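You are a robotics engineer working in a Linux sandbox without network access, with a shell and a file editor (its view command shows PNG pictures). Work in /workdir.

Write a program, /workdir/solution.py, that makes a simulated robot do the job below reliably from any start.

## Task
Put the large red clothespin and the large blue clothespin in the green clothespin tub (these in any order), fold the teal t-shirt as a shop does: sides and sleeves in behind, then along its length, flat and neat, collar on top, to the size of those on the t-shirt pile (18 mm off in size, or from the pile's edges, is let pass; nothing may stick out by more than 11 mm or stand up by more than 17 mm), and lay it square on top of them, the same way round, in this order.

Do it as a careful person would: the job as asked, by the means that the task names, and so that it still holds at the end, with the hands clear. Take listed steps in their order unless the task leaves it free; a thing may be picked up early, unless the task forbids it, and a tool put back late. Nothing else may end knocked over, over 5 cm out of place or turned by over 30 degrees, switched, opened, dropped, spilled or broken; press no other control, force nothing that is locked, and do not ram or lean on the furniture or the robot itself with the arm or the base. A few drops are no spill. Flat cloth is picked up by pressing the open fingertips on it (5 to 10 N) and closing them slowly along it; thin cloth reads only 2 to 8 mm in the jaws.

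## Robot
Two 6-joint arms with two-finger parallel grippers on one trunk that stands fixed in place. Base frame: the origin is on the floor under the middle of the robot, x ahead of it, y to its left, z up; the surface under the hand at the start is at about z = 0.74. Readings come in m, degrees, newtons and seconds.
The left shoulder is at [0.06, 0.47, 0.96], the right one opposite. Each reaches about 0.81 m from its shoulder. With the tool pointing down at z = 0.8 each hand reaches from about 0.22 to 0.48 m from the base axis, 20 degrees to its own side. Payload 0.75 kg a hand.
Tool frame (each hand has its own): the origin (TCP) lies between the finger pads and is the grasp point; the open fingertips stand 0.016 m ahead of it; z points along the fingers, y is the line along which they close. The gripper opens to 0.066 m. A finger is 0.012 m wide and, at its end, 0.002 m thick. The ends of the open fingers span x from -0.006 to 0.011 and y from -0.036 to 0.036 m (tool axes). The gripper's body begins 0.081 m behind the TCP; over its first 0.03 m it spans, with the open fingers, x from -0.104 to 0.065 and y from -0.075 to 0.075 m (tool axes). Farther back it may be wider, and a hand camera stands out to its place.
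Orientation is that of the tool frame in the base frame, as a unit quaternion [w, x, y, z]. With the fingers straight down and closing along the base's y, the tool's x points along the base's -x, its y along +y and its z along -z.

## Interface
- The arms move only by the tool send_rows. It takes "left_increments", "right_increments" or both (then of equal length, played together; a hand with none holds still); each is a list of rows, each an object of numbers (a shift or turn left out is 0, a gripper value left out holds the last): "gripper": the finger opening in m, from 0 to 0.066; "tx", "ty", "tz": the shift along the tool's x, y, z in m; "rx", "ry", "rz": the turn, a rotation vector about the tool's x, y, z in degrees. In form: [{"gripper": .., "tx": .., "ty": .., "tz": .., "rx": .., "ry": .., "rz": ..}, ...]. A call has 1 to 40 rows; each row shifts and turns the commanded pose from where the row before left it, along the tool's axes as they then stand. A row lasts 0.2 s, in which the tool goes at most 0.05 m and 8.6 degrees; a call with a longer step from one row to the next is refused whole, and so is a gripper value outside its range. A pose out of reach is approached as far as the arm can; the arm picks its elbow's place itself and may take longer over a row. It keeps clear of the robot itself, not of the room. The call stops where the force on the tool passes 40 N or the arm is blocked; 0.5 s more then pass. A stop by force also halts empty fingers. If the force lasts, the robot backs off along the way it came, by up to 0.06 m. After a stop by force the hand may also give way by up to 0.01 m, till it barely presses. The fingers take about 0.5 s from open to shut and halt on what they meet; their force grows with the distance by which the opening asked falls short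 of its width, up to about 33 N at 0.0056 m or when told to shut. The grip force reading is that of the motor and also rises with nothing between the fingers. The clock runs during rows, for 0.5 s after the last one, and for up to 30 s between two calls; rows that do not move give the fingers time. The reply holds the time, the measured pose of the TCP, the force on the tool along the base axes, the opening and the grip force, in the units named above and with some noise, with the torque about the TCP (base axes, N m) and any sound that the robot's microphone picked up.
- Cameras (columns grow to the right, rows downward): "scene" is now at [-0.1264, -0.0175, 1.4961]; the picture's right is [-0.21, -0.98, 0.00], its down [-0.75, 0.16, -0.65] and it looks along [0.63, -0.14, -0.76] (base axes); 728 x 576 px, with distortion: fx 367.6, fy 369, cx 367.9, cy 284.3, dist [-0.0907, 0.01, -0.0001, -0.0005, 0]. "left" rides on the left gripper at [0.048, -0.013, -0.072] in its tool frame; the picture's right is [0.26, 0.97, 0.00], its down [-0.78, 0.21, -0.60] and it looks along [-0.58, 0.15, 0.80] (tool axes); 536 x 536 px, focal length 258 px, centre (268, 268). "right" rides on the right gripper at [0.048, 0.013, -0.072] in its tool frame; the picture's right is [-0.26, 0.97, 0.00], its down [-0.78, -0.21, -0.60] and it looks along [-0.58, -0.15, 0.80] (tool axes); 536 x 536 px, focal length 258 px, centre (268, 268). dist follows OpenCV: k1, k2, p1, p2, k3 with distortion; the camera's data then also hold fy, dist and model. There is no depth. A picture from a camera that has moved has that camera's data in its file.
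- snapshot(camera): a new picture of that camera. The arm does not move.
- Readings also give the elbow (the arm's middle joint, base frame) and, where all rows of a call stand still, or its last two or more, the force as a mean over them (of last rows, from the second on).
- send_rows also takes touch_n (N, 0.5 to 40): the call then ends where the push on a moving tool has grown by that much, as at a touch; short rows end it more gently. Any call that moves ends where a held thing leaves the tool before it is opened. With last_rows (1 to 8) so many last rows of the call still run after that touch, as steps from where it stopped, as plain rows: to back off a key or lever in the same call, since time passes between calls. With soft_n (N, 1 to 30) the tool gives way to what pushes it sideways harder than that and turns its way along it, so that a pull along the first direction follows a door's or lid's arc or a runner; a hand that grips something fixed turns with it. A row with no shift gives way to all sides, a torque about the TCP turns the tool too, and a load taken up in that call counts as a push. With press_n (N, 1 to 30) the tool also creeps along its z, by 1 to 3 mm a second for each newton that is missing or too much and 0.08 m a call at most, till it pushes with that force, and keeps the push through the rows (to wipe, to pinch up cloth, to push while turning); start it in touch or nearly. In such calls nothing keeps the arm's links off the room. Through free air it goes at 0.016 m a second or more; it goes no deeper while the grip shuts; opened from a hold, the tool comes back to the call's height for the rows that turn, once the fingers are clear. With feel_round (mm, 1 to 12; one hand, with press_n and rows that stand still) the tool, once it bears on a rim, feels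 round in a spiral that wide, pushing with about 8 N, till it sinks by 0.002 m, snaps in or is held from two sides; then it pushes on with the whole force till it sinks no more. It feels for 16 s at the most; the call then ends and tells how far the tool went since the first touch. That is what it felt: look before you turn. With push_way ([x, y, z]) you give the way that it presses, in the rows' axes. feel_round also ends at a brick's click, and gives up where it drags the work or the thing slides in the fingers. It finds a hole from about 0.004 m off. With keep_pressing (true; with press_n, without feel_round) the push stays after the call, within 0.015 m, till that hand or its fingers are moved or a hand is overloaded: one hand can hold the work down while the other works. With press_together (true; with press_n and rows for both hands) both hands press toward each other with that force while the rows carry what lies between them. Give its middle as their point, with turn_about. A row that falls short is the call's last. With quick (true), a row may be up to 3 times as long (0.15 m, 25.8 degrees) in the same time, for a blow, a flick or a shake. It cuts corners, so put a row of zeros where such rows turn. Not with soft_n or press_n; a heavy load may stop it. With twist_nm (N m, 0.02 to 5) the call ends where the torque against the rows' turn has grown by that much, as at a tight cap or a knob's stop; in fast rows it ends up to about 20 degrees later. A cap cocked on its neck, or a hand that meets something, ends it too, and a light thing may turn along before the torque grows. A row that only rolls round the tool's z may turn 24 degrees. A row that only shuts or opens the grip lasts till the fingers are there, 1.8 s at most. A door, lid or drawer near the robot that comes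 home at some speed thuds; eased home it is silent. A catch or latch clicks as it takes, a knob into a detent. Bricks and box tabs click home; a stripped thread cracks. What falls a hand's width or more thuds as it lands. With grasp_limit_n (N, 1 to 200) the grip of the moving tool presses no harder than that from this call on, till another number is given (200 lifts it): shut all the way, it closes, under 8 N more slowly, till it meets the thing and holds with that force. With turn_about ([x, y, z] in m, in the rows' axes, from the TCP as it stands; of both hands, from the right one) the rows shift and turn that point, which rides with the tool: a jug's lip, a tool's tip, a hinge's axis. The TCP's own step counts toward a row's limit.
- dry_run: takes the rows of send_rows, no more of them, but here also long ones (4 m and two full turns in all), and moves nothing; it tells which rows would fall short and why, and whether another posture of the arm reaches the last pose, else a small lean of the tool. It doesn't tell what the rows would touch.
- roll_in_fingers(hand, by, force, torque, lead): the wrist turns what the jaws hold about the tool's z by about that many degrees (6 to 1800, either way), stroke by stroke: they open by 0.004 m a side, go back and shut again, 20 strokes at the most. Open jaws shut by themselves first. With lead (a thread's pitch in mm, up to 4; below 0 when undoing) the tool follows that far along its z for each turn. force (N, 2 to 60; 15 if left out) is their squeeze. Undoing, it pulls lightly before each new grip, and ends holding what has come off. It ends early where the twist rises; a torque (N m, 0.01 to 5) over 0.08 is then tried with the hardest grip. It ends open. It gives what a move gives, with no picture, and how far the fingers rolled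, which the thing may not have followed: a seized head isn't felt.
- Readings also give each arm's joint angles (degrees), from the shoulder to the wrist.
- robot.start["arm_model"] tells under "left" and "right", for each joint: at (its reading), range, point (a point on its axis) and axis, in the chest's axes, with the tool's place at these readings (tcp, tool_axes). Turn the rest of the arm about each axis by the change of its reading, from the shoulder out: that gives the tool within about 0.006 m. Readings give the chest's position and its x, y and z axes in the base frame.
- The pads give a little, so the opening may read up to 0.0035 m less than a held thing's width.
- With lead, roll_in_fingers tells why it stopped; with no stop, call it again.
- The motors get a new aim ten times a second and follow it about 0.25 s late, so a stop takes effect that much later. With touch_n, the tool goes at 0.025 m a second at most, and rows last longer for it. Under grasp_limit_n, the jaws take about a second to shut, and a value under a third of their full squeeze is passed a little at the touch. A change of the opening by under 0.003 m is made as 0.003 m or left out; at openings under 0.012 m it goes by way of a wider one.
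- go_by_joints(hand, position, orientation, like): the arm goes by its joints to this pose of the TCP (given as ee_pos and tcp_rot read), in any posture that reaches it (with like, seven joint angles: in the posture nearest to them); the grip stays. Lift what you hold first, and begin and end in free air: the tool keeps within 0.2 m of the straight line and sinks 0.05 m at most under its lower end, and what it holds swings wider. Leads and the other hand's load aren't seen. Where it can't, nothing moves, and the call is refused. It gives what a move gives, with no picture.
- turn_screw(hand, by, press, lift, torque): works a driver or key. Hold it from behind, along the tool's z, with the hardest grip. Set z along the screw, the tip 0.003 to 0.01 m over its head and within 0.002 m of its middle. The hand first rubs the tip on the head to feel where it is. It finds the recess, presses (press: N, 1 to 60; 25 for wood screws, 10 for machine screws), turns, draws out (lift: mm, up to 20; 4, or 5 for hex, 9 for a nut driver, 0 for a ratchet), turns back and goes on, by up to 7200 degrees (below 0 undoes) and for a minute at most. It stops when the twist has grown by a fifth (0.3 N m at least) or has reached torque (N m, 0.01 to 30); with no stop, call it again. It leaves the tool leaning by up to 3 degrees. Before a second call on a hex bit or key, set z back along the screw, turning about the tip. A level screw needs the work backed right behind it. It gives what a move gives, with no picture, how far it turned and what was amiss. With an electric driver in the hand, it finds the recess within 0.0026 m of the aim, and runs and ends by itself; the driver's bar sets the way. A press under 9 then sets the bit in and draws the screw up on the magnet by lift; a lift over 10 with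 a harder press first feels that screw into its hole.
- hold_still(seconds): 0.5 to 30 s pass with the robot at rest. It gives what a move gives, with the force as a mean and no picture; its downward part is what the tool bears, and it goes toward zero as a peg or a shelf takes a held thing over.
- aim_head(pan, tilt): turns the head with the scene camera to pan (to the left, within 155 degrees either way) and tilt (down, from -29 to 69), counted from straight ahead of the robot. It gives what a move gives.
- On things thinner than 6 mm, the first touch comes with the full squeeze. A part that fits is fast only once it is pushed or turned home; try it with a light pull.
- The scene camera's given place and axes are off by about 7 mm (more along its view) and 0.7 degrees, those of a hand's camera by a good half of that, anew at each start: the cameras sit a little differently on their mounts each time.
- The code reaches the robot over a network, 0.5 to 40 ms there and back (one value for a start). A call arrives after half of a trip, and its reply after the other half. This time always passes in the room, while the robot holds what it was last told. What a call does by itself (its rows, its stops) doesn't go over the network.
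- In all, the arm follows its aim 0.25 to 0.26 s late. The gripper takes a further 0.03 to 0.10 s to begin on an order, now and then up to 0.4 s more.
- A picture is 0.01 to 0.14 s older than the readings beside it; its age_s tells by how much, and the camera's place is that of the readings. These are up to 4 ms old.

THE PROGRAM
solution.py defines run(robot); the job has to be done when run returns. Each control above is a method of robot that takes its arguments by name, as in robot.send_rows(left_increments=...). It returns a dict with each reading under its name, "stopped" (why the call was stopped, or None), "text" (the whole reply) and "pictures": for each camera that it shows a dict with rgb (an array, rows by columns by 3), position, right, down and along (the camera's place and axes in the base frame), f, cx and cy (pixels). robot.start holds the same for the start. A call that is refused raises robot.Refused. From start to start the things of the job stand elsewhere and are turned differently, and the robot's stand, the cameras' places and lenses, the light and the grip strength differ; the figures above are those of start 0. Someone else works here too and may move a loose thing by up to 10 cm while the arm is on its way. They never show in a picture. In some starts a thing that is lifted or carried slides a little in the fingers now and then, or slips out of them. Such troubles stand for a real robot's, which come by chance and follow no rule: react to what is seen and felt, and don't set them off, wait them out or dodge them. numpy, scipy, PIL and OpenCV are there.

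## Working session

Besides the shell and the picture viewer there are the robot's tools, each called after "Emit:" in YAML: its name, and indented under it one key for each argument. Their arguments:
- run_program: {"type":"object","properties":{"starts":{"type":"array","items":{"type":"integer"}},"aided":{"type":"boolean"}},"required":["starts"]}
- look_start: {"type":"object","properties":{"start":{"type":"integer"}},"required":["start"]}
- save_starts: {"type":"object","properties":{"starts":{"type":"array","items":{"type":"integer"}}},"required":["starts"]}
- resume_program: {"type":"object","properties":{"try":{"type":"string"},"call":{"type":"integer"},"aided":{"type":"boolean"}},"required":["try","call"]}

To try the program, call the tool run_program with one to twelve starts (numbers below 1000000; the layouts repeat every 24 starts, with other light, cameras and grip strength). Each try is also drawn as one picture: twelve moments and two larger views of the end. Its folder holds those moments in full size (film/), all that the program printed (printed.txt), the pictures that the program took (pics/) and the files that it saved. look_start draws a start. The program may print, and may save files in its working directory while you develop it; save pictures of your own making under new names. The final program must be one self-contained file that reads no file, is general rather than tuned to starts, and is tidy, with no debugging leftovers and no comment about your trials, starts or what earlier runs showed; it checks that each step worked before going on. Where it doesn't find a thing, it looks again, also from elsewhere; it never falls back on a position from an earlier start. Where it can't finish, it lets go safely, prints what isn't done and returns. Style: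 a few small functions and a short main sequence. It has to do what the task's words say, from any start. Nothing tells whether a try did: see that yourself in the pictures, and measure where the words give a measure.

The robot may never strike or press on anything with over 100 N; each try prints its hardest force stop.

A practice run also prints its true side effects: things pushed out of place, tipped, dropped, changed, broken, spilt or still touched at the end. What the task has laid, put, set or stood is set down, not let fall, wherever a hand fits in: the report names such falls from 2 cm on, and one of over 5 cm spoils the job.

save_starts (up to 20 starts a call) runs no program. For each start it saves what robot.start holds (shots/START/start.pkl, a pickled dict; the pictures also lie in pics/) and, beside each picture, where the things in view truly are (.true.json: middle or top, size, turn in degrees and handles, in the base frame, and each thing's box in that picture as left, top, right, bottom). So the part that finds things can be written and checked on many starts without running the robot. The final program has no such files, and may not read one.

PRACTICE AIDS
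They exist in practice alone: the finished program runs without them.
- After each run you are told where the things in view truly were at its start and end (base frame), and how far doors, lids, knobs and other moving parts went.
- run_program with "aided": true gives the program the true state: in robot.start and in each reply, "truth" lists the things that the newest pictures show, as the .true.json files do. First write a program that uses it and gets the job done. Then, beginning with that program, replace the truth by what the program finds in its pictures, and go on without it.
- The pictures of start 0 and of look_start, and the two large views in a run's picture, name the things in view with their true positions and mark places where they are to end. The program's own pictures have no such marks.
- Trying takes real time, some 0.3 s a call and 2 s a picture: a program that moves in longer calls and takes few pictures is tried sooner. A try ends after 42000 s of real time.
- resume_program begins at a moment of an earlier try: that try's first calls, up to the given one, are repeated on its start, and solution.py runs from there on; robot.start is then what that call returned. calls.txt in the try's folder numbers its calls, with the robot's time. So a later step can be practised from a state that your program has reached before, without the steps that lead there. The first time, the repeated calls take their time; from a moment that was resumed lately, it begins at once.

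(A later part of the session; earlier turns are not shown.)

View /tmp/m.png

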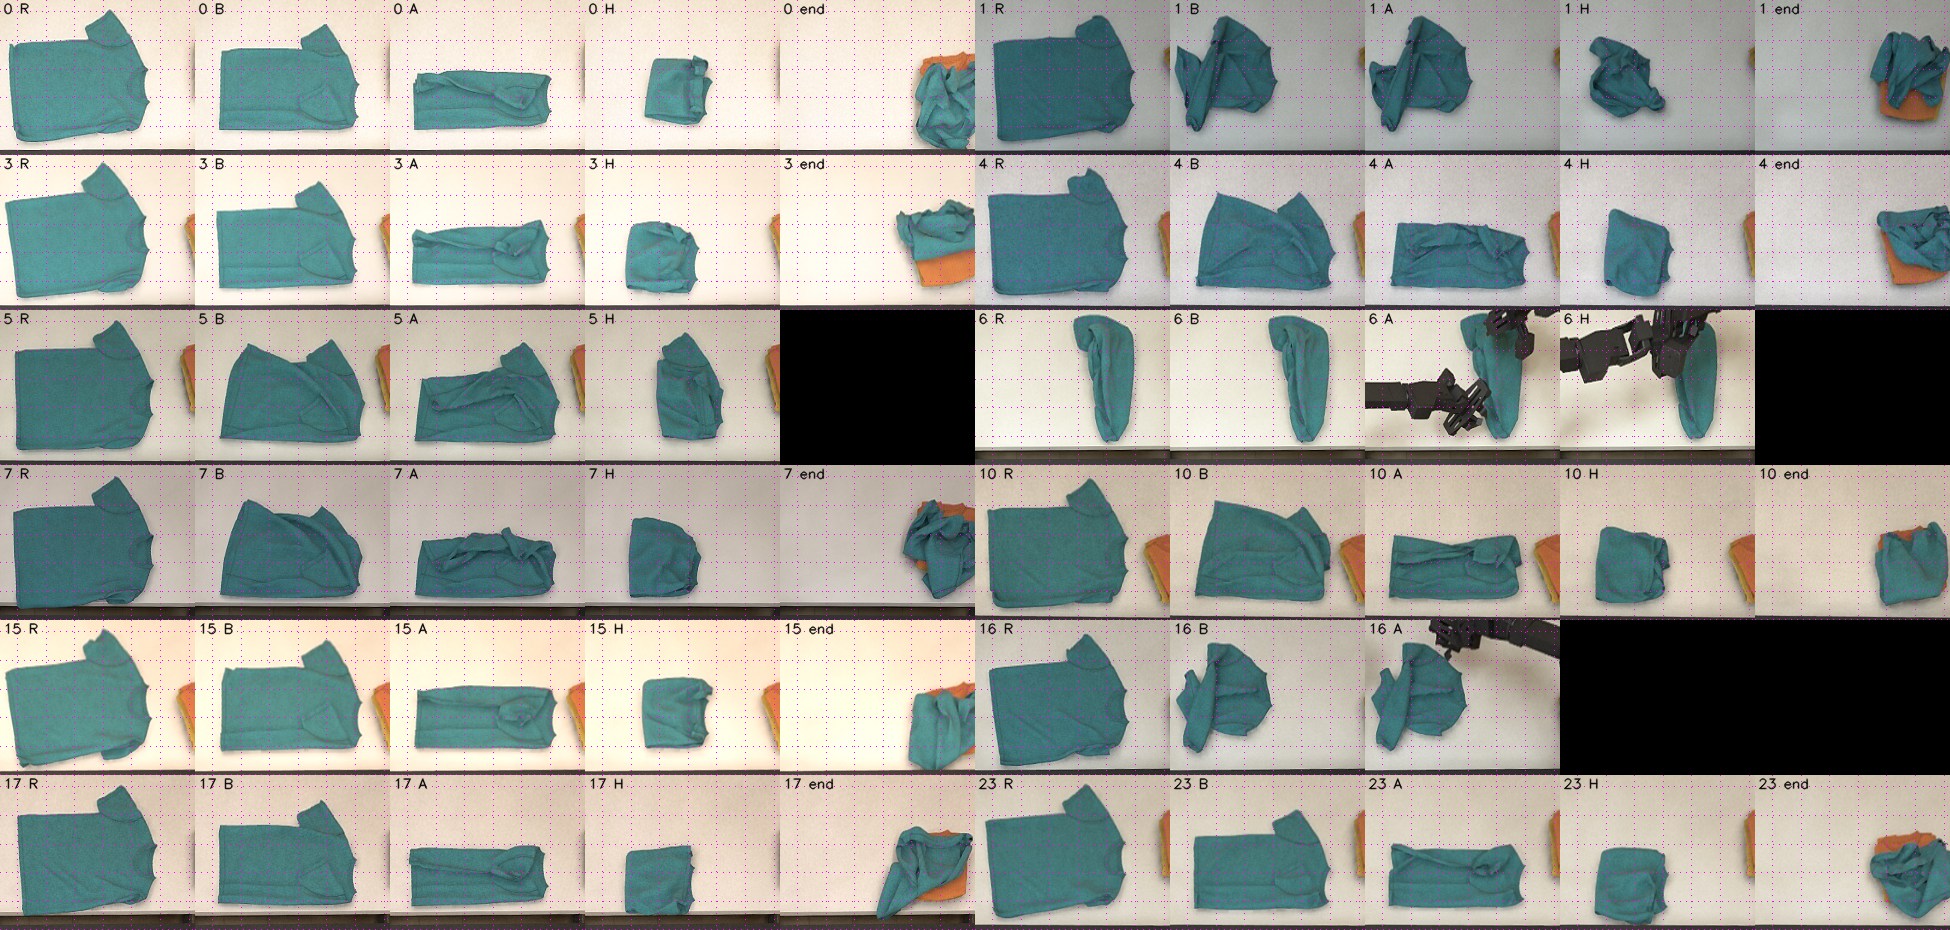

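```bash
cd /workdir; ls; ls dev; wc -l dev/*.py; cat dev/lib3.py
```

```text
dev
pics
runs
shots
solution.py
start0
cam.py
e.py
fake.py
lib0.py
lib1.py
lib2.py
lib3.py
mk.py
mont.py
view.py
   27 dev/cam.py
  182 dev/e.py
   35 dev/fake.py
   55 dev/lib0.py
  190 dev/lib1.py
  258 dev/lib2.py
  301 dev/lib3.py
    2 dev/mk.py
   15 dev/mont.py
   32 dev/view.py
 1097 total
import time, json, re
import numpy as np, cv2
from scipy.spatial.transform import Rotation as Rot

TABLE = 0.74
HANDS = ('left', 'right')
SIDE = {'left': 1, 'right': -1}
OTHER = {'left': 'right', 'right': 'left'}
SHOULDER = {h: np.array([0.06, 0.47 * s, 0.96]) for h, s in SIDE.items()}
DOWN = Rot.from_matrix(np.diag([-1.0, 1.0, -1.0]))
UP = np.array([0.0, 0.0, 1.0])
COLOURS = {'red': (-15, 12, 0.3), 'orange': (14, 27, 0.42), 'green': (110, 155, 0.33), 'teal': (162, 203, 0.22), 'blue': (212, 240, 0.33)}
LAYOUT = {(0.553, 0.215): 0, (0.531, 0.215): 1, (0.615, 0.159): 2, (0.46, 0.087): 3, (0.554, 0.218): 4, (0.544, 0.256): 5, (0.586, 0.096): 6, (0.534, 0.153): 7, (0.541, 0.194): 8, (0.449, 0.037): 9, (0.465, 0.265): 10, (0.522, 0.044): 11, (0.604, 0.17): 12, (0.545, 0.276): 13, (0.592, 0.271): 14, (0.564, 0.336): 15, (0.532, 0.129): 16, (0.576, 0.312): 17, (0.461, 0.0): 18, (0.631, 0.127): 19, (0.571, 0.119): 20, (0.639, 0.137): 21, (0.577, 0.123): 22, (0.463, 0.253): 23}

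def print(*a):
    with open('log.txt', 'a') as f: f.write(' '.join(str(np.round(x, 3)) if isinstance(x, (np.ndarray, float)) else str(x) for x in a) + '\n')

def unit(deg):
    return np.array([np.cos(np.radians(deg)), np.sin(np.radians(deg)), 0.0])

def heading(v):
    return np.degrees(np.arctan2(v[1], v[0]))

def near_angle(a, ref, period=180.0):
    return ref + (a - ref + period / 2) % period - period / 2

def at(p, z):
    return np.array([p[0], p[1], z], float)

def radial(h, p):
    return heading(np.array(p[:2]) - SHOULDER[h][:2])

def rot(pose):
    return Rot.from_rotvec([pose[5], -pose[4], 0], degrees=True) * Rot.from_euler('z', pose[3], degrees=True) * DOWN

def pose_at(p, yaw, tilt=0.0, toward=None):
    return np.array([*p, yaw, *(tilt * unit(yaw if toward is None else toward))[:2]], float)

def strain(h, pose):
    w = pose[:3] - rot(pose).apply(UP * 0.2) - SHOULDER[h]
    far = np.linalg.norm(w)
    upper_arm = np.arcsin(w[2] / far) + np.arccos(min((far ** 2 + 0.0035) / (0.6116 * far), 1))
    return max(far - 0.588, (np.radians(11) - upper_arm) * 0.05)

def moved(h, pose, by=(0, 0, 0), toward=None):
    pose = shifted(pose, by)
    way = np.array([0, 0, 0, 0, *unit(radial(h, pose) if toward is None else toward)[:2]])
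    while strain(h, pose) > max(0, strain(h, pose + way)):
        pose = pose + way
    return pose

def reach(h, p, yaw=None, least=0.0, toward=None):
    toward = radial(h, p) if toward is None else toward
    return moved(h, pose_at(p, radial(h, p) if yaw is None else yaw, least, toward), toward=toward)

def shifted(pose, by):
    return pose + np.array([*by, 0, 0, 0])

def landed(pose, opening=0.0, z=TABLE):
    tips = rot(pose).apply([[x, y * opening / 2, 0.016] for x in (-0.006, 0.011) for y in (-1, 1)])
    return shifted(pose, UP * (z - tips[:, 2].min() - pose[2]))

class Arms:
    def __init__(s, robot):
        s.robot = robot; s.last = robot.start; s.t0 = time.time(); s.n = 0; s.truth = None; s.fix = np.zeros(3)
        s.cmd = {h: np.zeros(6) for h in HANDS}
        s.cmd = {h: s.pose(h) for h in HANDS}
        s.grip = {h: 0.066 for h in HANDS}
        s.white = {c: white_of(p['rgb']) for c, p in robot.start['pictures'].items()}
        s.mount = {'scene': np.zeros(3), **{h: mount_error(robot.start['pictures'][h], s.pose(h), s.width(h)) for h in HANDS}}
        print('mount', s.mount)
    def call(s, name, **kw):
        r = getattr(s.robot, name)(**kw); s.n += 1
        if 'left_ee_pos' in r: s.last = r
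        for t in r.get('truth', []):
            if 'teal' in t['name']: s.truth = t
        return r
    def pose(s, h):
        R = Rot.from_quat(np.roll(s.last[h + '_tcp_rot'], -1)); z = R.apply(UP)
        pose = pose_at(s.last[h + '_ee_pos'], 0, np.degrees(np.arccos(np.clip(-z[2], -1, 1))), heading(z))
        pose[3] = near_angle(-np.degrees((rot(pose).inv() * R).as_rotvec()[2]), s.cmd[h][3], 360)
        return pose
    def width(s, h):
        return s.last[h + '_grip_width']
    def play(s, *legs, **kw):
        hands = [h for h in HANDS if any(h in g or h + '_grip' in g for g in legs)]
        rows, after = {h: [] for h in hands}, []
        for i, g in enumerate(legs):
            goal = {h: np.array([*g.get(h, []), *s.cmd[h][len(g.get(h, [])):]], float) for h in hands}
            n = g.get('rows', 1)
            for h in hands:
                turn = 4 * max((rot(a).inv() * rot(b)).magnitude() for a, b in zip(*(np.linspace(s.cmd[h], goal[h], 5)[k:k + 4] for k in (0, 1))))
                n = max(n, int(np.ceil(max(np.linalg.norm((goal[h] - s.cmd[h])[:3]) / g.get('step', 0.045), np.degrees(turn) / 8))))
            for h in hands:
                way = np.linspace(s.cmd[h], goal[h], n + 1)
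                grips = np.linspace(s.grip[h], g.get(h + '_grip', s.grip[h]), n + 1)
                for a, b, grip in zip(way, way[1:], grips[1:]):
                    back = rot(a).inv()
                    row = dict(zip(('tx', 'ty', 'tz', 'rx', 'ry', 'rz'), map(float, [*back.apply((b - a)[:3]), *(back * rot(b)).as_rotvec(degrees=True)])))
                    rows[h].append({**row, 'gripper': float(grip)} if grip != grips[0] else row)
                s.cmd[h], s.grip[h] = goal[h], grips[-1]
            after += [(i + 1, dict(s.cmd))] * n
        for k in range(0, len(after), 40):
            r = s.call('send_rows', **{h + '_increments': rows[h][k:k + 40] for h in hands}, **kw)
            s.report(hands)
            short = re.search(r'out of reach.*?row (\d+)', r['text'])
            if r['stopped'] or short:
                rest, s.cmd = after[k + int(short[1]) - 1] if short else (len(legs), s.cmd)
                for h in hands: s.cmd[h], s.grip[h] = s.pose(h), s.grip[h] if s.grip[h] == 0 and s.width(h) < 0.012 else min(s.width(h), 0.066)
                return not r['stopped'] and rest < len(legs) and s.play(*legs[rest:], **kw)
        return True
    def report(s, hs):
        for h in hs:
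            p = s.pose(h)
            print(f"#{s.n} t={s.last['t']} r={time.time()-s.t0:.0f} {h[0]} {np.round(p[:3],3)} {np.round(p[3:]).astype(int)} err={np.round((p-s.cmd[h])[:3]*1000).astype(int)} F={s.last[h+'_wrist_force']} w={s.width(h)}")
        x = ' | '.join(l for l in s.last['text'].split('\n') if not l.startswith(('left_', 'right_', 'chest', 'head', 'stops so far', 'left joints', 'right joints', 't:')))
        if x: print('   !!', x)
    def snap(s, cam='scene', tag=None):
        pic = s.call('snapshot', camera=cam)['pictures'][cam]
        pic = {**pic, 'white': s.white[cam], 'position': np.array(pic['position']) + (s.fix if cam == 'scene' else s.mount[cam] @ [pic['right'], pic['down'], pic['along']])}
        t = s.truth
        print(f"#{s.n} snap {cam} {tag}", *([f"own={t['own_corners']} neck={t['neck']} open={t['lies_open']} top={t['top_z']}", {k: v for k, v in t.items() if k not in ('own_corners', 'neck', 'lies_open', 'top_z', 'corners', 'centre', 'name', 'box')}] if t and cam == 'scene' else []))
        if tag: np.savez_compressed(f'tag_{tag}.npz', white=s.white[cam], **{k: np.array(v) for k, v in pic.items() if k in ('rgb', 'position', 'right', 'down', 'along', 'f', 'fy', 'cx', 'cy', 'dist')})
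        return pic

def white_of(rgb):
    least = rgb.min(2)
    return np.median(rgb[least >= np.percentile(least, 95)], axis=0).astype(np.float32)

def project(pic, points):
    d = np.asarray(points, float) - pic['position']
    depth = np.maximum(d @ pic['along'], 1e-3)
    x, y = d @ pic['right'] / depth, d @ pic['down'] / depth
    k1, k2, p1, p2, k3 = pic.get('dist', np.zeros(5))
    r2 = np.minimum(x * x + y * y, 4.0)
    gain = 1 + r2 * (k1 + r2 * (k2 + r2 * k3))
    return np.stack([pic['cx'] + pic['f'] * (x * gain + 2 * p1 * x * y + p2 * (r2 + 2 * x * x)),
                     pic['cy'] + pic.get('fy', pic['f']) * (y * gain + 2 * p2 * x * y + p1 * (r2 + 2 * y * y))], -1)

RES = 0.002
GRID = np.stack(np.meshgrid(np.arange(0.1, 1.0, RES), np.arange(-1.0, 0.75, RES), indexing='ij'), -1)

def top_view(pic, z):
    uv = project(pic, np.dstack([GRID, np.full(GRID.shape[:2], z)])).astype(np.float32)
    return cv2.remap(pic['rgb'].astype(np.float32) / pic['white'], uv[..., 0], uv[..., 1], cv2.INTER_LINEAR)

def colour_mask(view, colour):
    low, high, least = COLOURS[colour]
    hue, sat, val = cv2.split(cv2.cvtColor(cv2.GaussianBlur(view, (0, 0), 0.8), cv2.COLOR_RGB2HSV))
    return (((hue - low) % 360 < high - low) & (sat > least) & (val > 0.08)).astype(np.uint8)

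def largest(mask):
    n, labels, stats, _ = cv2.connectedComponentsWithStats(mask)
    return (labels == 1 + np.argmax(stats[1:, 4])).astype(np.uint8) if n > 1 else mask

def outline(mask):
    c = max(cv2.findContours(mask, cv2.RETR_EXTERNAL, cv2.CHAIN_APPROX_NONE)[0], key=len)[:, 0]
    return np.c_[GRID[c[:, 1], c[:, 0]], np.zeros(len(c))]

def cloth(pic, z=TABLE + 0.004):
    return outline(largest(colour_mask(top_view(pic, z), 'teal')))

def table_front(pic):
    view = top_view(pic, TABLE)
    white = (view.min(2) > 0.6) & (view.min(2) > 0.8 * view.max(2))
    return GRID[np.argmax(white[:, abs(GRID[0, :, 1] + 0.1) < 0.4].mean(1) > 0.3), 0, 0]

def tip(C, way, depth=0.01):
    d = C @ way
    return C[d > d.max() - depth].mean(0)

def strip_frame(C, ang=0.0, lo=0.04, hi=0.19):
    for _ in range(4):
        U, V = C @ unit(ang), C @ unit(ang + 90)
        u0 = np.percentile(U, 6)
        band = (U > u0 + lo) & (U < u0 + hi)
        mid = (V[band].max() + V[band].min()) / 2
        sides = [band & (s * (V - mid) > 0) for s in (1, -1)]
        turn = np.degrees(np.mean([np.polyfit(U[k], V[k], 1)[0] for k in sides]))
        ang += turn
    a, b = (np.median(V[k]) for k in sides)
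    return unit(ang) * u0 + unit(ang + 90) * (a + b) / 2, ang, (a - b) / 2, U.max() - u0

def pile_of(pic):
    C = outline(largest(colour_mask(top_view(pic, TABLE + 0.04), 'orange') * (GRID[..., 1] < -0.1) * (GRID[..., 0] < 0.85)).astype(np.uint8))
    c, size, ang = cv2.minAreaRect(C[:, :2].astype(np.float32))
    yaw = near_angle(ang, 0, 90)
    return at(c, 0), yaw, np.ptp(C @ unit(yaw)), np.ptp(C @ unit(yaw + 90))

def park(A, hands=HANDS):
    A.play({h: moved(h, A.cmd[h], UP * 0.07) for h in hands}, {h: pose_at([0.33, 0.50 * SIDE[h], 1.0], 0) for h in hands})

def mount_error(pic, pose, opening):
    rgb = cv2.GaussianBlur(pic['rgb'].astype(np.float32), (0, 0), 1.0) / white_of(pic['rgb'])
    dark = cv2.morphologyEx(((rgb.max(2) < 0.36) & (np.ptp(rgb, axis=2) < 0.06)).astype(np.uint8), cv2.MORPH_OPEN, np.ones((3, 3)))
    labels = cv2.connectedComponents(dark)[1]
    v, u = np.nonzero(np.isin(labels, labels[400][labels[400] > 0]))
    terms, shifts = [], []
    for side in (-1, 1):
        end = pose[:3] + rot(pose).apply([0.0066, side * (opening / 2 + 0.0011), 0.016])
        q = project(pic, end)
        score = np.where(np.hypot(u - q[0], v - q[1]) < 35, -v - side * 0.6 * u, -1e4)
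        apex = score > score.max() - 1.5
        terms += [[-pic['f'], 0, q[0] - pic['cx']], [0, -pic['f'], q[1] - pic['cy']]]
        shifts += list((np.array([u[apex].mean(), v[apex].mean()]) - q) * ((end - pic['position']) @ pic['along']))
    error, misfit = np.linalg.lstsq(terms, shifts, rcond=None)[:2]
    return error if misfit[0] < 0.16 else np.zeros(3)

def patch(pic, centre, half, colour):
    steps = np.arange(-half, half + 1) * 0.001
    uv = project(pic, centre + np.stack(np.meshgrid(steps, steps, [0], indexing='ij'), -1)[:, :, 0]).astype(np.float32)
    view = cv2.remap(pic['rgb'].astype(np.float32) / pic['white'], uv[..., 0], uv[..., 1], cv2.INTER_LINEAR)
    on = colour_mask(view, colour).astype(np.float32)
    return on - (1 - on) * (view.max(2) > 0.3)

def offset(scene, near, point, colour):
    wide, close = patch(scene, point, 65, colour), patch(near, point, 40, colour)
    steps = np.arange(-40, 41)
    weight = np.exp(-(steps[:, None] ** 2 + steps ** 2) / 1250).astype(np.float32)
    score = cv2.matchTemplate(cv2.GaussianBlur(wide, (0, 0), 2), close * weight, cv2.TM_CCORR) / ((abs(close) * weight).sum() + 1)
    steps = steps[15:-15]
    i, j = np.unravel_index((score - 1e-4 * (steps[:, None] ** 2 + steps ** 2)).argmax(), score.shape)
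    print('offset', -steps[i], -steps[j], float(score[i, j]))
    return -np.array([steps[i], steps[j], 0]) * 0.001 * (score[i, j] > 0.7)

def tips_at(pose, p):
    return shifted(pose, at(p, 0) - at(pose[:3] + rot(pose).apply([0.002, 0, 0.016]), 0))

def pinch(A, poses, opening=0.04, press=0.010, z=TABLE, over=0.07, tag=None, scene=None, thick=0.005):
    low = {h: landed(tips_at(p, p), opening, z) for h, p in poses.items()}
    low = {h: landed(moved(h, p), opening, z) for h, p in low.items()}
    A.play({**{h: moved(h, p, UP * over) for h, p in low.items()}, **{h + '_grip': opening for h in low}}, {h: moved(h, p, UP * (0.015 + thick)) for h, p in low.items()})
    A.off = {h: np.zeros(3) if scene is None else offset(scene, A.snap(h, tag and tag + 'pre' + h[0]), at(poses[h], z + thick), 'teal') for h in low}
    aim = {h: shifted(p, at((A.cmd[h] - A.pose(h))[:3] * 0.6 + A.off[h], -press)) for h, p in low.items()}
    A.play({h: shifted(p, UP * (press + 0.008 + thick)) for h, p in aim.items()}, {**{h: shifted(p, UP * 0.003) for h, p in aim.items()}, 'step': 0.015},
           {**{h: shifted(p, -UP * 0.003) for h, p in aim.items()}, **{h + '_grip': 0.014 for h in low}, 'rows': 3},
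           {**aim, **{h + '_grip': 0.0 for h in low}})
    if tag: [A.snap(h, tag + h[0]) for h in low]
    print('pinched', tag, [A.width(h) for h in low])
    return all(0.0008 < A.width(h) < 0.025 for h in low)

def both(x, half, z, least=0, y=0.0, yaw=None):
    return {h: reach(h, [x, y + s * half, z], yaw, least) for h, s in SIDE.items()}

def toward(p, q, d):
    v = at(q, 0) - at(p, 0)
    return np.array(p, float) + v / np.linalg.norm(v) * d

def clear_table(A, T):
    tub, tyaw = np.array(T['peg tub']['top']), T['peg tub']['yaw']
    h = 'left'
    up = lambda d: moved(h, A.cmd[h], UP * d)
    for k, name in enumerate(['large red clothespin', 'large blue clothespin']):
        p = at(T[name]['centre'], 0.757)
        P = reach(h, p, near_angle(T[name]['yaw'], radial(h, p)))
        A.play(dict(left=moved(h, P, UP * 0.1), left_grip=0.05), dict(left=moved(h, P, UP * 0.03)), dict(left=P, step=0.015), dict(left_grip=0.0))
        yaw = near_angle(tyaw, radial(h, tub))
        Q = reach(h, at(tub + unit(yaw + 90) * (0.016 if k else -0.016), 0.763), yaw)
        A.play(dict(left=up(0.08)), dict(left=moved(h, Q, UP * 0.08)), dict(left=Q, step=0.02), dict(left_grip=0.028), dict(left=moved(h, Q, UP * 0.08)))
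    Q = reach(h, at(tub + unit(yaw + 90) * 0.048, 0.777), yaw)
    A.play(dict(left=moved(h, Q, UP * 0.07), left_grip=0.035), dict(left=Q, step=0.02), dict(left_grip=0.0))
    Q2 = moved(h, Q, at([0.52, 0.43] - tub[:2], 0))
    A.play(dict(left=up(0.013)), dict(left=moved(h, Q2, UP * 0.013), step=0.03), dict(left=Q2), dict(left_grip=0.035), dict(left=moved(h, Q2, UP * 0.08)))

def let_go(A, opening=0.03):
    A.play({**{h + '_grip': opening for h in HANDS}, **{h: shifted(A.cmd[h], UP * 0.003) for h in HANDS}, 'rows': 2})
    park(A)

def open_by_sleeves(A, bite=0.04):
    A.snap(tag='heap')
    a, b, s = 'left', 'right', -1
    p = toward(at(A.truth['own_corners'][2], 0.76), A.truth['centre'], 0.010)
    pinch(A, {a: reach(a, p, least=10)}, bite)
    A.play({a: reach(a, [0.45, -0.05 * s, 1.0], least=30), b: pose_at([0.42, 0.30 * s, 0.96], -75 * s, 30)}, {a: reach(a, [0.42, -0.03 * s, 1.38], least=70), b: pose_at([0.45, 0.15 * s, 0.90], -90 * s, 80), b + '_grip': 0.066}, dict(rows=3))
    for k in range(3):
        A.snap(tag='hang'); A.snap(b, 'hangb')
        p = np.array(A.truth['own_corners'][3])
        A.play({b: p + [0, 0.05 * s, -0.02]}, {b: p + [0, -0.008 * s, -0.02]}, {b: p + [0, -0.008 * s, 0.02], 'step': 0.02}, {b: p + [0, -0.008 * s, 0.023], b + '_grip': 0.0}, dict(rows=2))
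        if A.width(b) > 0.0008: break
        A.play({b: pose_at([0.45, 0.15 * s, 0.90], -90 * s, 80), b + '_grip': 0.066})
    d = np.linalg.norm((A.pose('left') - A.pose('right'))[:3]); print('d', d)
    v = np.array([0, 0.7 * s, -0.7]) * (d / 2 - 0.03); m = np.array([0.48, 0, 1.19])
    A.play({b: pose_at(m + v, -70 * s, 55), a: reach(a, m - v, least=60)}, both(0.68, d / 2, 1.17), dict(rows=1))
    A.snap(tag='stretch')
    A.play(both(0.58, d / 2, 1.03, 20), both(0.44, d / 2, 0.87), both(0.29, d / 2, 0.785))
    let_go(A, 0.04)
    return A.snap(tag='lay1')

def open_by_hem(A, bite=0.04, y=0.0, end=0.69):
    for k in range(2):
        hem = sorted(A.truth['own_corners'][:2], key=lambda p: -p[1])
        c = np.mean([np.mean(hem, 0), A.truth['neck']], 0)
        pts = {h: toward(at(p, 0.76), c, 0.012) for h, p in zip(HANDS, hem)}
        if pinch(A, {h: reach(h, p) for h, p in pts.items()}, bite): break
        let_go(A); A.snap()
    half = np.linalg.norm(pts['left'] - pts['right']) / 2
    print('half', half)
    A.play(both(0.47, half, 1.0, 20, y), both(0.32, half, 1.27, 35, y), both(0.20, half, 1.27, 35, y), dict(rows=2))
    A.play(both(0.28, half, 1.16, 25, y), both(end - 0.17, half, 0.91, 20, y), both(end - 0.04, half, 0.79, 20, y), both(end, half, 0.765, 20, y))
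    let_go(A)
    return A.snap(tag='flat')
```

```bash
cd /workdir; cat dev/e.py; cat dev/view.py; cat dev/mk.py
```

```text
STARTS = [0, 1, 3, 4, 5, 6, 7, 10, 15, 16, 17, 23]
W, L = 0.215, 0.244

def ends(C, o, u, v, across):
    k = abs((C - o) @ v - across) < 0.006
    return ((C[k] - o) @ u).min(), ((C[k] - o) @ u).max()

def square(h, p, yaw):
    way = near_angle(yaw, radial(h, p))
    return reach(h, p, yaw, toward=way if abs(way - radial(h, p)) < 50 else None)

def pair(mid, span, ang, z, yaws, least=0):
    return {h: reach(h, at(at(mid, 0) + unit(ang) * s * span / 2, z), yaws[h], least) for h, s in SIDE.items()}

def turn_across(A, pic, near, y0):
    C = cloth(pic); o, ang, half, length = strip_frame(C, 180); print('frame', o, ang, half, length)
    u, v = unit(ang), -unit(ang + 90)
    lo, hi = ends(C, o, u, v, 0.15)
    pts = {'left': o + v * (half - 0.016) + u * (lo + 0.016), 'right': o + v * 0.145 + u * min(hi - 0.012, o[0] - near - 0.005)}
    P = {h: reach(h, at(p, 0.76)) for h, p in pts.items()}
    pinch(A, P, 0.04, scene=pic)
    span = np.linalg.norm(pts['left'] - pts['right']); a0 = ang - 180
    yaws = lambda a: {h: P[h][3] + (a - a0) * 0.5 for h in HANDS}
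    m = (pts['left'] + pts['right']) / 2; y0 -= span / 2
    A.play(pair(m, span, a0 + 10, 0.90, yaws(a0 + 10)), pair([0.48, 0.06], span, 50, 1.15, yaws(50), 20), pair([0.68, y0], span, 92, 1.20, yaws(90), 20), dict(rows=2),
           *[{**pair([near + x, y0], span, 92, z, yaws(90)), 'step': 0.04} for x, z in ((0.36, 1.10), (0.18, 0.91), (0.04, 0.79), (0, 0.768))])
    let_go(A)
    return A.snap(tag='R')

def edge_line(C, ang, side, lo=0.04, hi=0.19):
    for _ in range(3):
        U, V = C @ unit(ang), C @ unit(ang + 90)
        u0 = np.percentile(U, 6)
        band = (U > u0 + lo) & (U < u0 + hi)
        k = band & (side * (V - (V[band].max() + V[band].min()) / 2) > 0)
        ang += np.degrees(np.polyfit(U[k], V[k], 1)[0])
    return unit(ang) * u0 + unit(ang + 90) * np.median((C @ unit(ang + 90))[k]), ang

def collar(C, o, u, v):
    V = (C - o) @ v; mid = V[(C @ u) > (C @ u).max() - 0.03]; mid = (mid.max() + mid.min()) / 2
    a, b = (tip(C[(s * (V - mid) > 0.02) & (s * (V - mid) < 0.09)], u, 0.003) for s in (1, -1))
    print('collar', a, b, float(np.linalg.norm(a - b)), float((a + b - 2 * o) @ v / 2))
    return (a + b) / 2

def first_side(A, pic, near, y0, along):
    C = cloth(pic); o, ang = edge_line(C, -90, 1); u, v = unit(ang), unit(ang + 90)
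    o = o - v * 0.1725; neck = collar(C, o, u, v); vs = np.clip((neck - o) @ v, -0.015, 0.015) + W / 2 + 0.002; vh = W / 2 - 0.003
    inset = 0.010 if along else 0.014
    pts = {'left': o + v * vh + u * (ends(C, o, u, v, vh)[0] + inset), 'right': o + v * vs + u * (ends(C, o, u, v, vs)[1] - inset - 0.003)}
    yaws = {h: ang + 90 - (0 if along else 90 * s) for h, s in SIDE.items()}
    if along: yaws['right'] -= 20
    P = {h: square(h, at(p, 0.76), yaws[h]) for h, p in pts.items()}
    pinch(A, P, 0.036, scene=pic, tag='B')
    span = np.linalg.norm(pts['left'] - pts['right']) + (-0.012 if along else 0.008); m = (pts['left'] + pts['right']) / 2; y0 -= span / 2
    yaws = {h: y - (ang + 90) for h, y in yaws.items()}
    A.play({**pair([m[0] - 0.04, m[1]], span, ang + 180, 0.90, yaws), 'step': 0.035}, pair([0.52, y0], span, 90, 1.15, yaws), pair([0.68, y0], span, 90, 1.17, yaws, 20), dict(rows=2))
    A.snap(tag='Bhang')
    A.play(*[{**pair([near + x, y0], span, 90, z, yaws), 'step': 0.035} for x, z in ((0.33, 1.07), (0.16, 0.90), (0.04, 0.795), (0, 0.772))])
    let_go(A, 0.022)
    return A.snap(tag='B')

def second_side(A, pic, var):
    C = cloth(pic); o, ang = edge_line(C, -90, -1, 0.05, 0.36); u, v = unit(ang), unit(ang + 90); print('near edge', o, ang)
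    collar(C, o, u, v)
    corner, cuff = tip(C[(C - o) @ u < 0.15], v - u, 0.006), tip(C[(C - o) @ u > 0.2], unit(ang + 80), 0.004)
    ring = C[abs(np.linalg.norm(C - cuff, axis=1) - 0.07) < 0.003]; top = heading(cuff - tip(ring, u, 0.003)); print('corner', corner, 'cuff', cuff, top)
    pts = {'left': corner - v * 0.012 + u * 0.010, 'right': cuff - unit(top) * 0.020 + unit(top + 90) * 0.009}
    yaw0 = {'left': ang + (0 if var == 2 else 90), 'right': top}
    inner = {'left': (0.018 if var == 2 else 0.0) + 0.006, 'right': -0.003}
    P = {h: square(h, at(p, 0.76), yaw0[h]) for h, p in pts.items()}
    pinch(A, P, 0.036, scene=pic, tag='A')
    turn = {'left': -170 - yaw0['left'] if var == 1 else 0, 'right': (180 - 2 * (top - ang - 90)) if var >= 1 else -2 * (top - ang - 90)}
    legs = []
    for t in (0.15, 0.35, 0.55, 0.75, 0.9, 1.0):
        leg = {'step': 0.03}
        for h, p in pts.items():
            d = (p - o) @ v - (W - (0.008 if h == 'left' else 0)); flap = d - inner[h]
            travel = d + flap - 0.008
            q = p + A.off[h] - v * travel * (1 - np.cos(np.pi * t)) / 2
            leg[h] = reach(h, at(q, 0.758 + 0.012 * t + 0.8 * flap * np.sin(np.pi * t)), yaw0[h] + turn[h] * t)
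        legs.append(leg)
    A.play(*legs)
    A.snap(tag='Ahold')
    let_go(A, 0.022)
    return A.snap(tag='A')

def hem_over(A, pic, var, ys):
    C = cloth(pic, TABLE + 0.008); o, ang, half, length = strip_frame(C, -90, 0.04, 0.36); print('strip', o, ang, half, length)
    u, v = unit(ang), unit(ang + 90); hem = C[(C - o) @ u < 0.1]
    corners = {h: tip(hem, v * s - u, 0.006) for h, s in SIDE.items()}; print('corners', corners)
    pts = {h: corners[h] + u * 0.014 - v * s * 0.010 for h, s in SIDE.items()}
    yaw0 = {'left': ang, 'right': ang + 180}
    turn = lambda h, t: var * (180 * np.clip((t - 0.5) / 0.4, 0, 1) if h == 'left' else -180 * np.clip((t - 0.15) / 0.45, 0, 1))
    P = {h: square(h, at(p, 0.76), yaw0[h]) for h, p in pts.items()}
    pinch(A, P, 0.04, scene=pic, tag='H', thick=0.008)
    uin = 0.012
    span = np.linalg.norm(pts['left'] - pts['right']) - 0.008; m = (pts['left'] + pts['right']) / 2
    line = lambda y: m + u * (y - m[1]) / u[1]
    def leg(p, z, t, step=0.03):
        return {**{h: reach(h, at(p + A.off[h] + v * s * span / 2, z), yaw0[h] + turn(h, t)) for h, s in SIDE.items()}, 'step': step}
    flap = 0.48 - L - 0.005 - uin; fold = ys + 0.21
    A.play(leg(line((m[1] + fold) / 2), 0.86, 0.2), leg(line(fold + 0.005), 0.76 + flap + 0.005, 0.5), dict(rows=1))
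    apex = A.snap(tag='Hapex'); neck = at(A.truth['neck'], 0) + u * 0.013; print('neck', neck, tip(cloth(apex), u, 0.004))
    end = neck - u * (0.028 + uin)
    A.play(leg(end - u * flap * 0.62, 0.76 + flap * 0.78, 0.65), leg(end - u * flap * 0.22, 0.77 + flap * 0.36, 0.9), leg(end - u * 0.01, 0.80, 1, 0.02), leg(end, 0.778, 1, 0.02))
    let_go(A, 0.025)
    return A.snap(tag='H')

def push_pile(A, c, yaw, goal, gyaw, tilt):
    turn = np.radians(gyaw - yaw); mean = (yaw + gyaw) / 2
    step = (goal - c) / np.sinc(turn / 2 / np.pi)
    du, dv = step @ unit(mean), step @ unit(mean + 90); s = np.sign(dv)
    if abs(dv) < 0.01: return
    e = np.clip((0.008 * turn - s * W / 2 * du) / dv, -0.06, 0.06); print('push', du, dv, turn, e)
    poses = []
    for t, back in [(0, 0.035)] + [(t, 0.004) for t in np.linspace(0, 1, 8)]:
        a = yaw + t * (gyaw - yaw); m = (yaw + a) / 2
        p = c + (unit(m) * du + unit(m + 90) * dv) * t * np.sinc(t * turn / 2 / np.pi) + unit(a) * e - unit(a + 90) * s * (W / 2 + back + 0.012)
        poses.append(landed(pose_at(p, a + 90, tilt, a + 90 * s), 0, TABLE + 0.010))
    A.play(dict(right=moved('right', poses[0], UP * 0.12), right_grip=0.066), dict(right=poses[0], step=0.03), *[dict(right=p, step=0.02) for p in poses[1:]],
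           dict(right=shifted(poses[-1], -unit(gyaw + 90) * s * 0.025)), dict(right=moved('right', poses[-1], UP * 0.12 - unit(gyaw + 90) * s * 0.025)))

def see_pile(A, tag):
    A.play(dict(right=reach('right', [0.60, -0.60, 1.12], 0)))
    pic = A.snap(tag=tag); c, yaw, a, b = pile_of(pic); print('pile', c, yaw, a, b)
    return c, yaw, pic

def transfer(A, pic, c, pyaw, var):
    C = cloth(pic, TABLE + 0.012); o, ang, half, length = strip_frame(C, 90, 0.06, 0.17); print('pack', o, ang, half, length)
    u, v = unit(ang), unit(ang + 90); mid = o + u * (((C - o) @ u).min())
    pts = {}
    for h, s in SIDE.items():
        if var == 2:
            across = s * (half - 0.018); pts[h] = o + v * across + u * (ends(C, o, u, v, across)[0] + 0.016)
        else:
            along = ends(C, o, u, v, s * (half - 0.018))[0] + 0.022; pts[h] = o + u * along + v * s * (max(s * np.array(ends(C, o, v, u, along))) - 0.014)
    yaw0 = {'left': ang - 90, 'right': ang - 90} if var == 2 else {'left': ang - 180, 'right': ang}
    turn = {'left': 90, 'right': -225} if var == 1 else {'left': -90, 'right': -90}
    P = {h: square(h, at(p, 0.76), yaw0[h]) for h, p in pts.items()}
    if var == 2: P['left'] = moved('left', pose_at(P['left'][:3], yaw0['left'], 20))
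    pinch(A, P, 0.056, scene=pic, tag='T', thick=0.016)
    span = np.linalg.norm(pts['left'] - pts['right']) - (0 if var == 2 else 0.012); m = (pts['left'] + pts['right']) / 2
    hang = ((C - m) @ u).max() - (0.02 if var == 2 else 0); w = unit(pyaw); print('hang', hang, 'span', span)
    def leg(p, z, a, t, step=0.03):
        return {**{h: moved(h, pose_at(at(at(p, 0) + unit(a) * s * span / 2, z), yaw0[h] + turn[h] * t, 20 if var and h == 'left' else 0, a + 180)) for h, s in SIDE.items()}, 'step': step}
    a0, a1 = ang + 90, pyaw + 90; start = c - w * (L / 2 + 0.005); top = 0.782 + 0.016
    A.play(leg(m + u * 0.03, 0.85, a0, 0.05), leg(m + u * 0.10, 0.77 + hang, a0, 0.2), leg(m + u * 0.08, top + hang + 0.04, (2 * a0 + a1) / 3, 0.4), leg([0.38, -0.05], top + hang + 0.05, (a0 + 3 * a1) / 4, 0.6), leg(start, top + hang + 0.03, a1, 0.8), dict(rows=2))
    A.snap(tag='Thang')
    A.play(*[leg(start + w * (hang + 0.005) * x, top + 0.014 + hang * z, a1, t, 0.02) for x, z, t in ((0.02, 0.95, 0.8), (0.3, 0.78, 0.87), (0.62, 0.5, 0.94), (0.9, 0.18, 1), (1.0, 0.0, 1))])
    A.snap(tag='Tlaid'); [A.snap(h, 'Tlaid' + h[0]) for h in HANDS]
    let_go(A, 0.035)

def run(robot):
    A = Arms(robot)
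    T = {t['name']: t for t in robot.start['truth']}
    k = STARTS.index(LAYOUT[tuple(T['peg tub']['top'][:2])])
    vb, va, vh, vt = k % 2, k % 3, k // 2 % 2, k // 4
    print('variant', vb, va, vh, vt)
    A.call('aim_head', pan=0, tilt=46)
    park(A)
    pic = A.snap(tag='start'); view = top_view(pic, 0.752); front = table_front(pic)
    seen = [GRID[largest(colour_mask(view, c) * (GRID[..., 1] < 0.42) * (GRID[..., 1] > -0.1)) > 0].mean(0) for c in ('red', 'blue')]
    A.fix = at(np.mean([T[f'large {c} clothespin']['centre'][:2] for c in ('red', 'blue')], 0) - np.mean(seen, 0), 0); print('fix', A.fix, 'front', front)
    near = max(0.285, front + A.fix[0] + 0.025)
    clear_table(A, T); park(A, ['left'])
    open_by_sleeves(A)
    pic = open_by_hem(A)
    pic = turn_across(A, pic, near, 0.19)
    pic = first_side(A, pic, near + 0.01, 0.16, vb)
    pic = second_side(A, pic, va)
    pic = hem_over(A, pic, vh, -0.02)
    c, yaw, _ = see_pile(A, 'p0')
    left = cloth(pic)[:, 1].min() - 0.03
    for i in range(2):
        goal = np.array([near + 0.11, left - W / 2 - 0.01, 0])
        if abs(c[1] - goal[1]) < 0.025: break
        push_pile(A, c, yaw, goal, 5, 15)
        c, yaw, pic = see_pile(A, 'p1')
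    park(A, ['right'])
    transfer(A, A.snap(tag='pack'), c, yaw, vt)
    A.snap(tag='end')
    A.play(dict(right=reach('right', at(c - unit(yaw) * 0.10, 0.98), yaw))); A.snap('right', 'endr')
"""view.py run starts tags [x0 x1 y0 y1 res z]: top views of tagged pictures, one row a start"""
import sys, glob, os; sys.path.insert(0,'/workdir/dev')
from cam import *
def tagged(d,t):
    f=f'{d}/tag_{t}.npz'
    if not os.path.exists(f): return None
    return {k:(v if v.ndim else float(v)) for k,v in np.load(f).items()}
def panel(d,t,box):
    x0,x1,y0,y1,res,z=box; raw=t.startswith('@'); p=tagged(d,t.lstrip('@'))
    H,W=len(np.arange(x1,x0,-res)),len(np.arange(y1,y0,-res))
    if p is None: return np.zeros((H,W,3),np.uint8)
    if raw:
        im=p['rgb']
        if im.shape[1]>600: im=im[20:450,150:650]
        im=cv2.resize(im,(W,H),interpolation=cv2.INTER_AREA)
    else:
        im=ortho(p,z,x0,x1,y0,y1,res)
        for x in np.arange(-1,1.01,0.1):
            r=int(round((x1-x)/res)); c=int(round((y1-x)/res))
            if 0<=r<H: im[r,::6]=(255,0,255)
            if 0<=c<W: im[::6,c]=(255,0,255)
    im=im.copy(); cv2.putText(im,d.split('start')[-1]+' '+t,(3,13),0,0.45,(0,0,0),1,cv2.LINE_AA)
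    return im[:,:,::-1]
if __name__=='__main__':
    run=sys.argv[1]; starts=sys.argv[2].split(','); tags=sys.argv[3].split(',')
    box=[0.2,0.8,-0.33,0.33,0.0025,0.745]; cols=int(os.environ.get('COLS',0))
    for k,v in enumerate(sys.argv[4:]): box[k]=float(v)
    if starts==['all']: starts=sorted([d.split('start')[-1] for d in glob.glob(f'/workdir/runs/{run}_start*')],key=int)
    ims=[panel(f'/workdir/runs/{run}_start{s}',t,box) for s in starts for t in tags]
    cols=cols or len(tags)
    while len(ims)%cols: ims.append(np.zeros_like(ims[0]))
    cv2.imwrite('/tmp/m.png',np.vstack([np.hstack(ims[k:k+cols]) for k in range(0,len(ims),cols)]))
import sys
open('/workdir/solution.py','w').write('\n'.join(open(f).read() for f in sys.argv[1:]))
```

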